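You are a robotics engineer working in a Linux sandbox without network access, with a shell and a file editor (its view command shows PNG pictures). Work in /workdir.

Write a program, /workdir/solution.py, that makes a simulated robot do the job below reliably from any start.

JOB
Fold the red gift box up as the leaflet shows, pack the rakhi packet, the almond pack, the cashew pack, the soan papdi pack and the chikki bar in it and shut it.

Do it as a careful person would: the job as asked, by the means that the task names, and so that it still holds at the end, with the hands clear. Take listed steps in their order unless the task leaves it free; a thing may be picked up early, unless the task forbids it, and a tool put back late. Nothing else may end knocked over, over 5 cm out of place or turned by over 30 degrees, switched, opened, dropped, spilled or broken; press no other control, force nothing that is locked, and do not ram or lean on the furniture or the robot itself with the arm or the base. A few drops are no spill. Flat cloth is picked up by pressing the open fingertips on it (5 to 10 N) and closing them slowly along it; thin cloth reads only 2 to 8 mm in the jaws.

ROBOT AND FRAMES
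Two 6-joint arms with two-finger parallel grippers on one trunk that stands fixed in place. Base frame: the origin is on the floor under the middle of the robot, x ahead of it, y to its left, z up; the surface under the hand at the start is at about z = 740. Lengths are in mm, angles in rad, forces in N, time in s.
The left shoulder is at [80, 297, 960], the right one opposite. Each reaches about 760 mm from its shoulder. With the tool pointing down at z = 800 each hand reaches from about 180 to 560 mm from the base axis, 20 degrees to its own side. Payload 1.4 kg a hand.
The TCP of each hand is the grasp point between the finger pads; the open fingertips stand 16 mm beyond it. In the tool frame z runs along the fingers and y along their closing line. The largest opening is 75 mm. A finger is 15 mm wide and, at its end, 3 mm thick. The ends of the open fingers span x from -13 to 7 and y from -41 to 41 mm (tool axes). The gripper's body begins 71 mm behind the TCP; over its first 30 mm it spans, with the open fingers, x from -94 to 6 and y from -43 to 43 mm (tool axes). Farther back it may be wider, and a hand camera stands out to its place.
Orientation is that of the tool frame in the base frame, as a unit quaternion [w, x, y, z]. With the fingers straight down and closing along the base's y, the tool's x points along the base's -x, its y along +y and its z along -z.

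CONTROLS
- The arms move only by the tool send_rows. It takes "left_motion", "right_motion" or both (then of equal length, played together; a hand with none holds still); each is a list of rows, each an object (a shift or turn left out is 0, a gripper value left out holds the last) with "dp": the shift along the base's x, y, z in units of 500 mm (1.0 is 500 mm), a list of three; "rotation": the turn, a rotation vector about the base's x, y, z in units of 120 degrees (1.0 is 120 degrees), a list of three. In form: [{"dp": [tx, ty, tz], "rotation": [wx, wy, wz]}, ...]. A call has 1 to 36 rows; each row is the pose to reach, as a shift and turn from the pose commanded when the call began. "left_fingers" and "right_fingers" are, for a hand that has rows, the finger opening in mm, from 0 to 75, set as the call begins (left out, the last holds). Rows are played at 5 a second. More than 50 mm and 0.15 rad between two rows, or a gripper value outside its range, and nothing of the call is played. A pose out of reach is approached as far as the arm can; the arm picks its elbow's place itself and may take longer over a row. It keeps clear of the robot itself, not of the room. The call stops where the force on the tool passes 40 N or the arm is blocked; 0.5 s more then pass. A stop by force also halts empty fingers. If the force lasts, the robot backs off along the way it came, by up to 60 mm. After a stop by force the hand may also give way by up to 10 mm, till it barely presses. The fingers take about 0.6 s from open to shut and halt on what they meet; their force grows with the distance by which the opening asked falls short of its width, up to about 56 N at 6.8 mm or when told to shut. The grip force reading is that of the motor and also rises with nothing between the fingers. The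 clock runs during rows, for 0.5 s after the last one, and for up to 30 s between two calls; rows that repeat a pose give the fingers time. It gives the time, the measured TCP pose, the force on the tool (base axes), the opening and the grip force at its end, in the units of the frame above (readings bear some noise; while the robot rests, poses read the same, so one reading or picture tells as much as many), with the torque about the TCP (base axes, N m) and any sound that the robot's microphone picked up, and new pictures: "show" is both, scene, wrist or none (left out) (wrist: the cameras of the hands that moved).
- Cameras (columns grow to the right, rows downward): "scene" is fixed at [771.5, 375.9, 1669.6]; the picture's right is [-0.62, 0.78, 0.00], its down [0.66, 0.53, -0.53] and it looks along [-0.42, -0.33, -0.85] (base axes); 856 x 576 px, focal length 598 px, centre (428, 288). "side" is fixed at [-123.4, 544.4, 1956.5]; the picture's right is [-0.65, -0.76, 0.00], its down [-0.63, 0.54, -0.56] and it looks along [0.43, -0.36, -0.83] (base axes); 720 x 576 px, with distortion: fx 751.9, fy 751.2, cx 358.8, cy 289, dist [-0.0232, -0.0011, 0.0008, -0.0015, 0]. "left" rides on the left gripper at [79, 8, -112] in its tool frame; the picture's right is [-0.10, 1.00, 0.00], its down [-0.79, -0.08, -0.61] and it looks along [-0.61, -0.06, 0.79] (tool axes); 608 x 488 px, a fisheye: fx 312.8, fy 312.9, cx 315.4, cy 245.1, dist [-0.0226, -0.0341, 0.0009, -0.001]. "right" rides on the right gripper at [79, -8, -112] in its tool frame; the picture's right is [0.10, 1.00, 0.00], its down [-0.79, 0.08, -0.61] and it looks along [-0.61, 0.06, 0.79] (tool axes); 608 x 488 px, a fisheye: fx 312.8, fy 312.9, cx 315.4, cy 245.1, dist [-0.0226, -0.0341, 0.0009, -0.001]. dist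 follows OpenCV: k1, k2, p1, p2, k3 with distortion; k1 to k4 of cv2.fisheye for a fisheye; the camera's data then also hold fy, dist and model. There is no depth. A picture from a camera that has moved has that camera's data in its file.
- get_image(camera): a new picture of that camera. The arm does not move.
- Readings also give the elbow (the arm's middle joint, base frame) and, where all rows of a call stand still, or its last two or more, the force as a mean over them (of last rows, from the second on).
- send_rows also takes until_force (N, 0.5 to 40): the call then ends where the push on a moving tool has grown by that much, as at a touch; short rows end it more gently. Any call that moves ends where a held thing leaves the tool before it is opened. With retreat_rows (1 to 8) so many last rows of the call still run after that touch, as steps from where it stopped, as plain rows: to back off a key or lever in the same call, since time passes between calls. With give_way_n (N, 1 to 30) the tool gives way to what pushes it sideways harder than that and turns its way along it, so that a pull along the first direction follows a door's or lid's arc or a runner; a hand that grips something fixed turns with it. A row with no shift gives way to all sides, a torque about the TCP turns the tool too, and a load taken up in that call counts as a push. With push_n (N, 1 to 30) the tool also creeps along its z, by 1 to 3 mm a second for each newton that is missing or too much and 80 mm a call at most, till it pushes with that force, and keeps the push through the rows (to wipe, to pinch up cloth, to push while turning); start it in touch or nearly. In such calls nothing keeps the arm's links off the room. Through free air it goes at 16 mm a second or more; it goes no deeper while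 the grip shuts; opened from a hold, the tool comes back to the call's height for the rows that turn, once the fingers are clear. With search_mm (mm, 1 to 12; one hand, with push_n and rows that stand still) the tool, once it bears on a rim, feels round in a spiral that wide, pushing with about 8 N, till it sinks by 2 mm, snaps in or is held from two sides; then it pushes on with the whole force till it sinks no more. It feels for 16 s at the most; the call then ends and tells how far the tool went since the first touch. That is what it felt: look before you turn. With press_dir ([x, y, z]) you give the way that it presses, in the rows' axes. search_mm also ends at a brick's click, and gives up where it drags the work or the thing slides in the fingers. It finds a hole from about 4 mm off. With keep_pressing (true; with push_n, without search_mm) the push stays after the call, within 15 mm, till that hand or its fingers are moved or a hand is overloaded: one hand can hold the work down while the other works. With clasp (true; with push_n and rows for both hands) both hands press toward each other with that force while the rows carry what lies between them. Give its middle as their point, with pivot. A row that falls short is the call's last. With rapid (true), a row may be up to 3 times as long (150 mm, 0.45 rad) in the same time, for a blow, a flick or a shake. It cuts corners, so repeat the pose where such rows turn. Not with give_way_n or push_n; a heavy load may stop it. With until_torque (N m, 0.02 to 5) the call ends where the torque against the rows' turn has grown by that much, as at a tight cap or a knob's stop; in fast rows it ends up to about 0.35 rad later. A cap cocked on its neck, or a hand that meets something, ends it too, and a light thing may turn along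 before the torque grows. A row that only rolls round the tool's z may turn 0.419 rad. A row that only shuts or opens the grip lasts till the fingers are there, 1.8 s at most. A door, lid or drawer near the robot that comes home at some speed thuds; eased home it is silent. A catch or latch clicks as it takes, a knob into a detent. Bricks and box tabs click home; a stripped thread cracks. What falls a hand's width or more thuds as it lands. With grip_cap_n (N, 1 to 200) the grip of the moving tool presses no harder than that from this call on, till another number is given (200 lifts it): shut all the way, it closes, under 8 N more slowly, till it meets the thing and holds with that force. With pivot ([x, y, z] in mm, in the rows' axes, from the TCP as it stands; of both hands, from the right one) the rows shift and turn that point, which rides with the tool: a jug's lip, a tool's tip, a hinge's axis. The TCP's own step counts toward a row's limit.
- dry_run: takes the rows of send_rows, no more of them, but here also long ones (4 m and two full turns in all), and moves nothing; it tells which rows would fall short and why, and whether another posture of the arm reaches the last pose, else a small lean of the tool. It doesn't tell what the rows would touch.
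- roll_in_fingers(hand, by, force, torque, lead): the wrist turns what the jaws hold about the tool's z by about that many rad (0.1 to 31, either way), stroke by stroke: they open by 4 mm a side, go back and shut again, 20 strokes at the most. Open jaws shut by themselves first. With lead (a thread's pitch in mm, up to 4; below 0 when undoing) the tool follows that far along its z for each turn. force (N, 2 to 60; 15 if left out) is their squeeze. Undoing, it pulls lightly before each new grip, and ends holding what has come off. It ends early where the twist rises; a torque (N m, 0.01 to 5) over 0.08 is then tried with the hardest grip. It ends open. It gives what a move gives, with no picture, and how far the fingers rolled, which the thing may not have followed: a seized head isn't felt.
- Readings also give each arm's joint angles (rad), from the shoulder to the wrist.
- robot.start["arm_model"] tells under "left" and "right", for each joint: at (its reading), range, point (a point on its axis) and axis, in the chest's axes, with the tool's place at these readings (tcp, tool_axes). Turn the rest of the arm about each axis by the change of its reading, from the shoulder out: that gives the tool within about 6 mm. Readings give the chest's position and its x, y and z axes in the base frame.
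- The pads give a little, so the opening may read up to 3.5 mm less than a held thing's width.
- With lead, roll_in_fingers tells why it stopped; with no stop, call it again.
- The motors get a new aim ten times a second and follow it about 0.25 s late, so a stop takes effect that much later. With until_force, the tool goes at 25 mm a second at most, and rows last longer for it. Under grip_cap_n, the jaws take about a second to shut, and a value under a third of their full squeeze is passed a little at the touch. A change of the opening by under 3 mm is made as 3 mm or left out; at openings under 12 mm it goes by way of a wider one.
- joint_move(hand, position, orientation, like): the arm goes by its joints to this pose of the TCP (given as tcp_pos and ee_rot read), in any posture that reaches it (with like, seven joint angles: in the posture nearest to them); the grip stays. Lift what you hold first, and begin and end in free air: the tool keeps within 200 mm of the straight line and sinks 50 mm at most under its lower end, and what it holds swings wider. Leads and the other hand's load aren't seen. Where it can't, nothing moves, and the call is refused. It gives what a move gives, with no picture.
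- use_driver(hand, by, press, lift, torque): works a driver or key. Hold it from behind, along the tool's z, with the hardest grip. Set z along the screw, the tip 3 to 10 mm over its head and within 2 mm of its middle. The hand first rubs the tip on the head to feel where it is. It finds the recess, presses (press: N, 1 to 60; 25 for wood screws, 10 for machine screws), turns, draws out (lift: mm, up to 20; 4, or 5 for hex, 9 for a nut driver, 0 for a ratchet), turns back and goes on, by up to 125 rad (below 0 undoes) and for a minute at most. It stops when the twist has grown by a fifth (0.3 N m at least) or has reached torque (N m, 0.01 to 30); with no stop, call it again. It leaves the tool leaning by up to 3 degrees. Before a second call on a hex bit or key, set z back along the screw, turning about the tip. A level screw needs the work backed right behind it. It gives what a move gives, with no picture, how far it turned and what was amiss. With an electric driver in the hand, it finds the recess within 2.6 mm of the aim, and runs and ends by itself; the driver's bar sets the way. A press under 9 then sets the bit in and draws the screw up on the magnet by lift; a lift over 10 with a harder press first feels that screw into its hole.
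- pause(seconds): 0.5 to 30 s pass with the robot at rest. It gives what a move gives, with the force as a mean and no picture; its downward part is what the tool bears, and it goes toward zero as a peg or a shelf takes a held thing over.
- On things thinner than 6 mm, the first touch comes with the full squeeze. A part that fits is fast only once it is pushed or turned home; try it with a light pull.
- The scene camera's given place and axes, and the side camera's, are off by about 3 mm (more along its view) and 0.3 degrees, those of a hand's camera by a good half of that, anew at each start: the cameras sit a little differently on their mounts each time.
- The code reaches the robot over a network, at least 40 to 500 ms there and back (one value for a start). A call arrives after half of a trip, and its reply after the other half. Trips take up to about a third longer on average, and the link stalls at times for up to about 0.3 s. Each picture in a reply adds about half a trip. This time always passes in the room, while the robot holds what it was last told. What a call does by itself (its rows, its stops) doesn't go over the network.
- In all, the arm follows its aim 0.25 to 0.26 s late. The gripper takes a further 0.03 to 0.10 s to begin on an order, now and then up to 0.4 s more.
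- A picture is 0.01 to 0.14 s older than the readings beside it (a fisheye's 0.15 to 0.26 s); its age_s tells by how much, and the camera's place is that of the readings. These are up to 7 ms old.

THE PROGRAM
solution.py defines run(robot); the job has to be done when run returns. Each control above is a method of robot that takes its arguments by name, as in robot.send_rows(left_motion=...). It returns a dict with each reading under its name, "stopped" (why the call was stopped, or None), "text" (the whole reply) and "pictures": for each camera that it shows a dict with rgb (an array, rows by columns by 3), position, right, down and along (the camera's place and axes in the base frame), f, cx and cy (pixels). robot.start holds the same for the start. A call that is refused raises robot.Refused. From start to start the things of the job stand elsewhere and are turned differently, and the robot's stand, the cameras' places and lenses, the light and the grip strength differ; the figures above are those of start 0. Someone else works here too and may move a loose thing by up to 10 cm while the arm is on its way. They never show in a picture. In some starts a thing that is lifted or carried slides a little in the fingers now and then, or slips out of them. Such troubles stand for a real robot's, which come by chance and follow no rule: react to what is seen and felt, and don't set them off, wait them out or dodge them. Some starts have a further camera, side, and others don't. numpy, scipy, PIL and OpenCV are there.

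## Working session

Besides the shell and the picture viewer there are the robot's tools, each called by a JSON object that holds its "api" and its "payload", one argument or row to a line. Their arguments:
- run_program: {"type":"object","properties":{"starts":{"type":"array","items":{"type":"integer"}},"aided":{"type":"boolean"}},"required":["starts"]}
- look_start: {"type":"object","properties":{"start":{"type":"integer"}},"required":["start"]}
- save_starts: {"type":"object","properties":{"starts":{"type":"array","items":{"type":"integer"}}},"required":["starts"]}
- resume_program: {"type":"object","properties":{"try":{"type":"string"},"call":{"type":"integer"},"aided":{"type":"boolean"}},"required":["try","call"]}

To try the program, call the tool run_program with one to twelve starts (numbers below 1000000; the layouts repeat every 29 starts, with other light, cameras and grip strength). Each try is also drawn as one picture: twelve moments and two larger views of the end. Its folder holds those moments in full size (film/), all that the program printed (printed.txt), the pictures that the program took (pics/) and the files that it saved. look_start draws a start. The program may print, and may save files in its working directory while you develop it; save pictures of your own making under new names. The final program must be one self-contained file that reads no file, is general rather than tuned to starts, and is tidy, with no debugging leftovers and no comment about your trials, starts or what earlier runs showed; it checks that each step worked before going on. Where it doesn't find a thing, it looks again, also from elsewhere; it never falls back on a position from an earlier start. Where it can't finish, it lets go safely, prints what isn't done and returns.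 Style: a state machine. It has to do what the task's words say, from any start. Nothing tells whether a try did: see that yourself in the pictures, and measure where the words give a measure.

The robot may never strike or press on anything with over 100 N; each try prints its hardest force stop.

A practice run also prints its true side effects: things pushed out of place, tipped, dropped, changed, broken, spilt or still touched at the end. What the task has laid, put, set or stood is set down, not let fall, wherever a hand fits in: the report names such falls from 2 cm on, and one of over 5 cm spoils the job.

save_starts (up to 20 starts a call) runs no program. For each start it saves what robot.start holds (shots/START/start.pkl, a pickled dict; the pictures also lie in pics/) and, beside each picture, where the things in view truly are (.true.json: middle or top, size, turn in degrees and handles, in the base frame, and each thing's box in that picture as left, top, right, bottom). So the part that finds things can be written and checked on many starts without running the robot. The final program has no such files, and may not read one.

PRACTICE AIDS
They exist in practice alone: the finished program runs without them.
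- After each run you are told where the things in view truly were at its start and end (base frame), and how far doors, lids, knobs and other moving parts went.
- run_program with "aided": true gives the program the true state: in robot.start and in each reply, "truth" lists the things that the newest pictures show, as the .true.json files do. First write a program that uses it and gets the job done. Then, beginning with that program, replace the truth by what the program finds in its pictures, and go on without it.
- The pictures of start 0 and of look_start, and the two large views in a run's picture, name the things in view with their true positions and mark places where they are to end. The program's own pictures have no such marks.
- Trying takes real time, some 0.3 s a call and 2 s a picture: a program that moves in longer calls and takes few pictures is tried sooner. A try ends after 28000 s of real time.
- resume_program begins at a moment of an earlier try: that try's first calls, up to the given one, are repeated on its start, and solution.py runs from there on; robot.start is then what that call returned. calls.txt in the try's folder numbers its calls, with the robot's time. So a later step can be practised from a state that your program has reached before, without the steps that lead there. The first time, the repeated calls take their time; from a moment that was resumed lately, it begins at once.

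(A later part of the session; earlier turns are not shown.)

View /tmp/b.png

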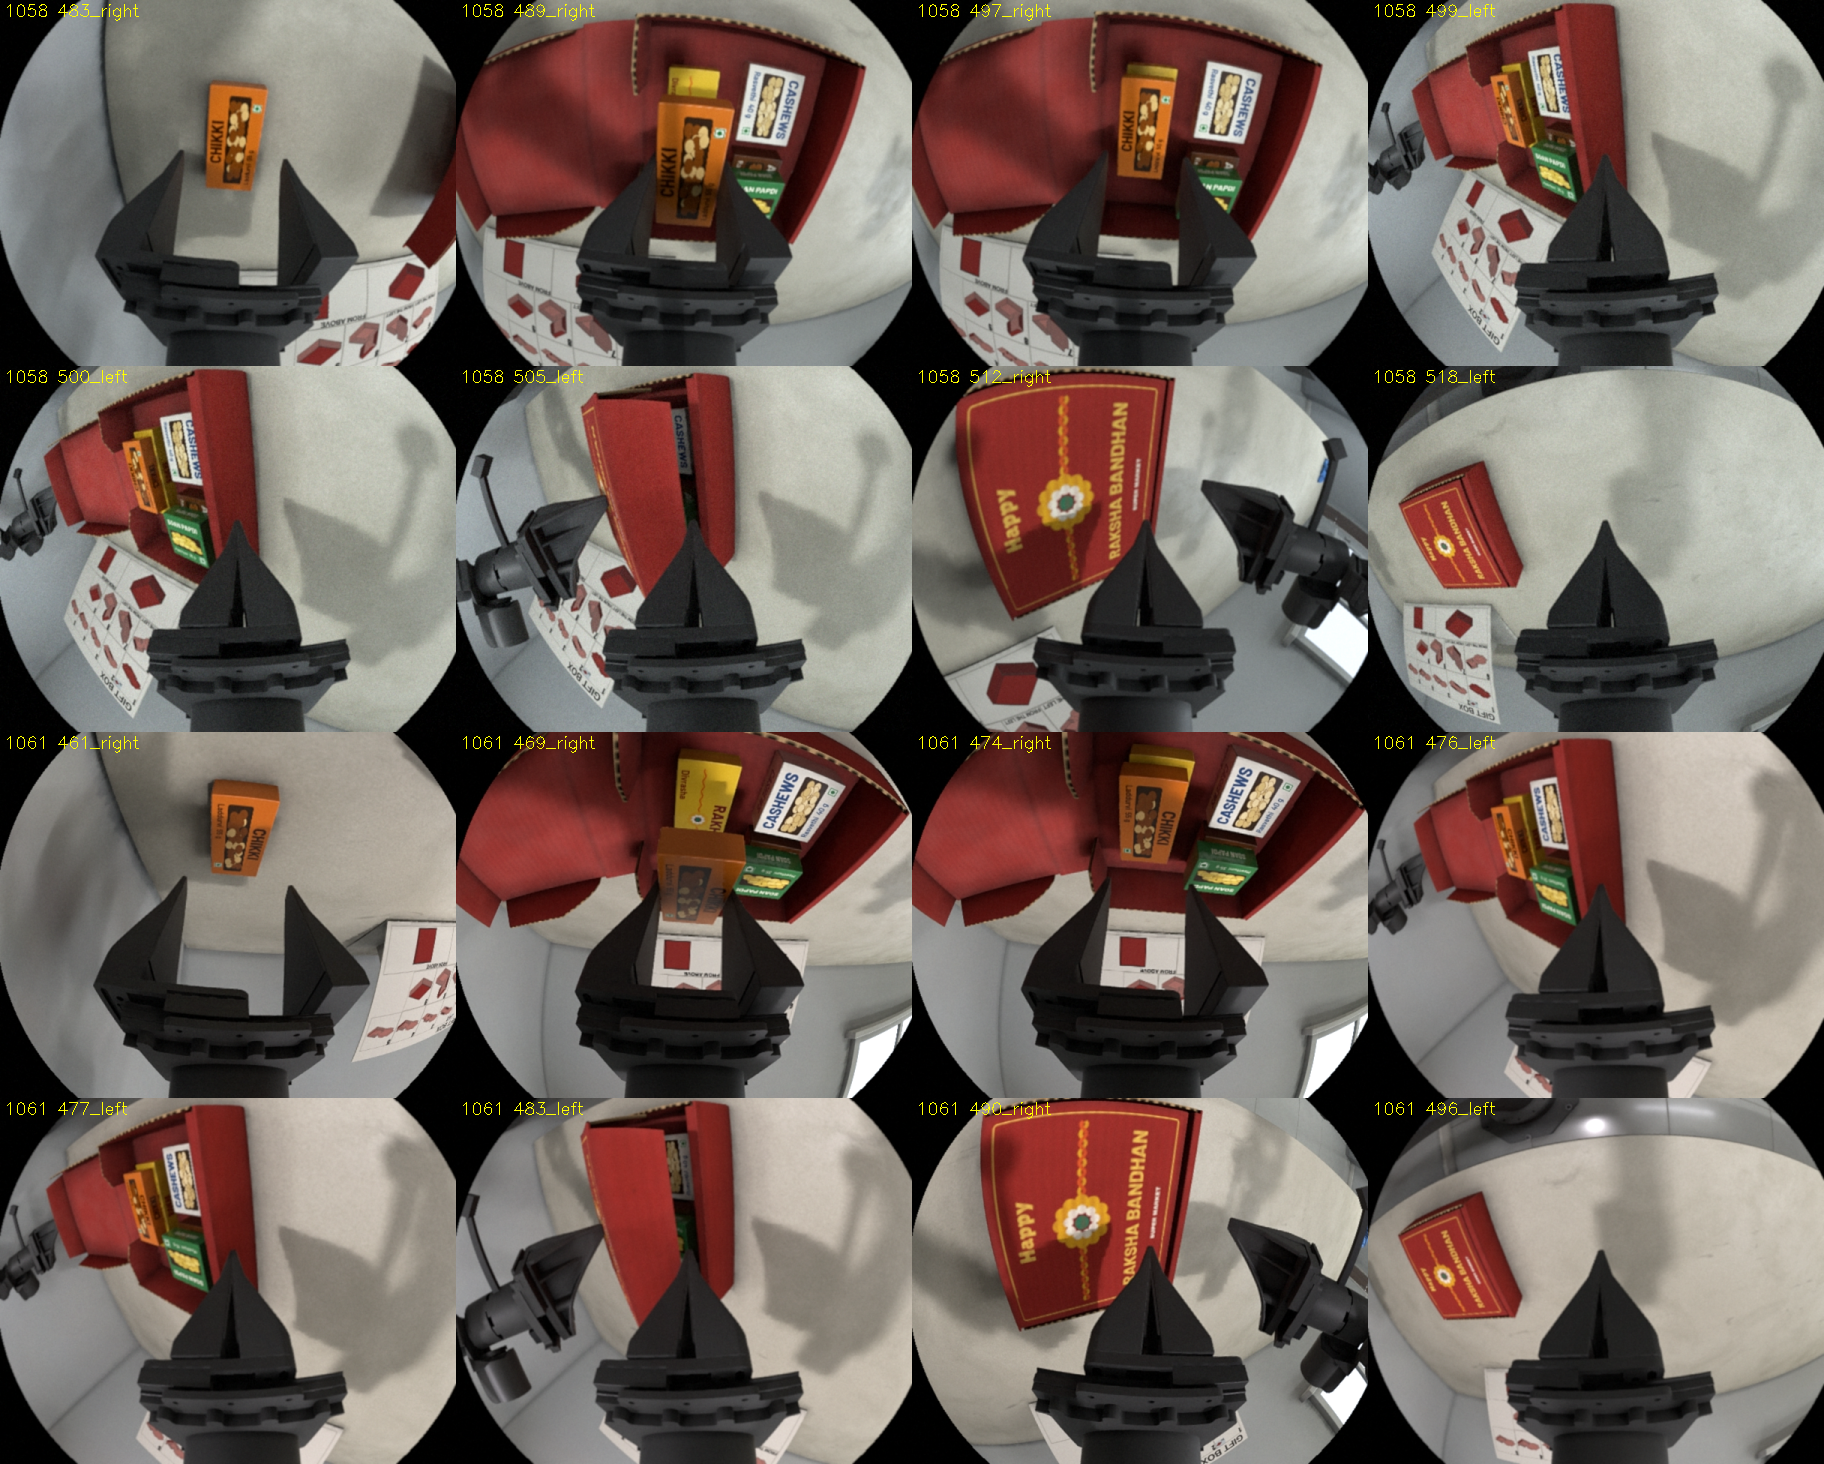

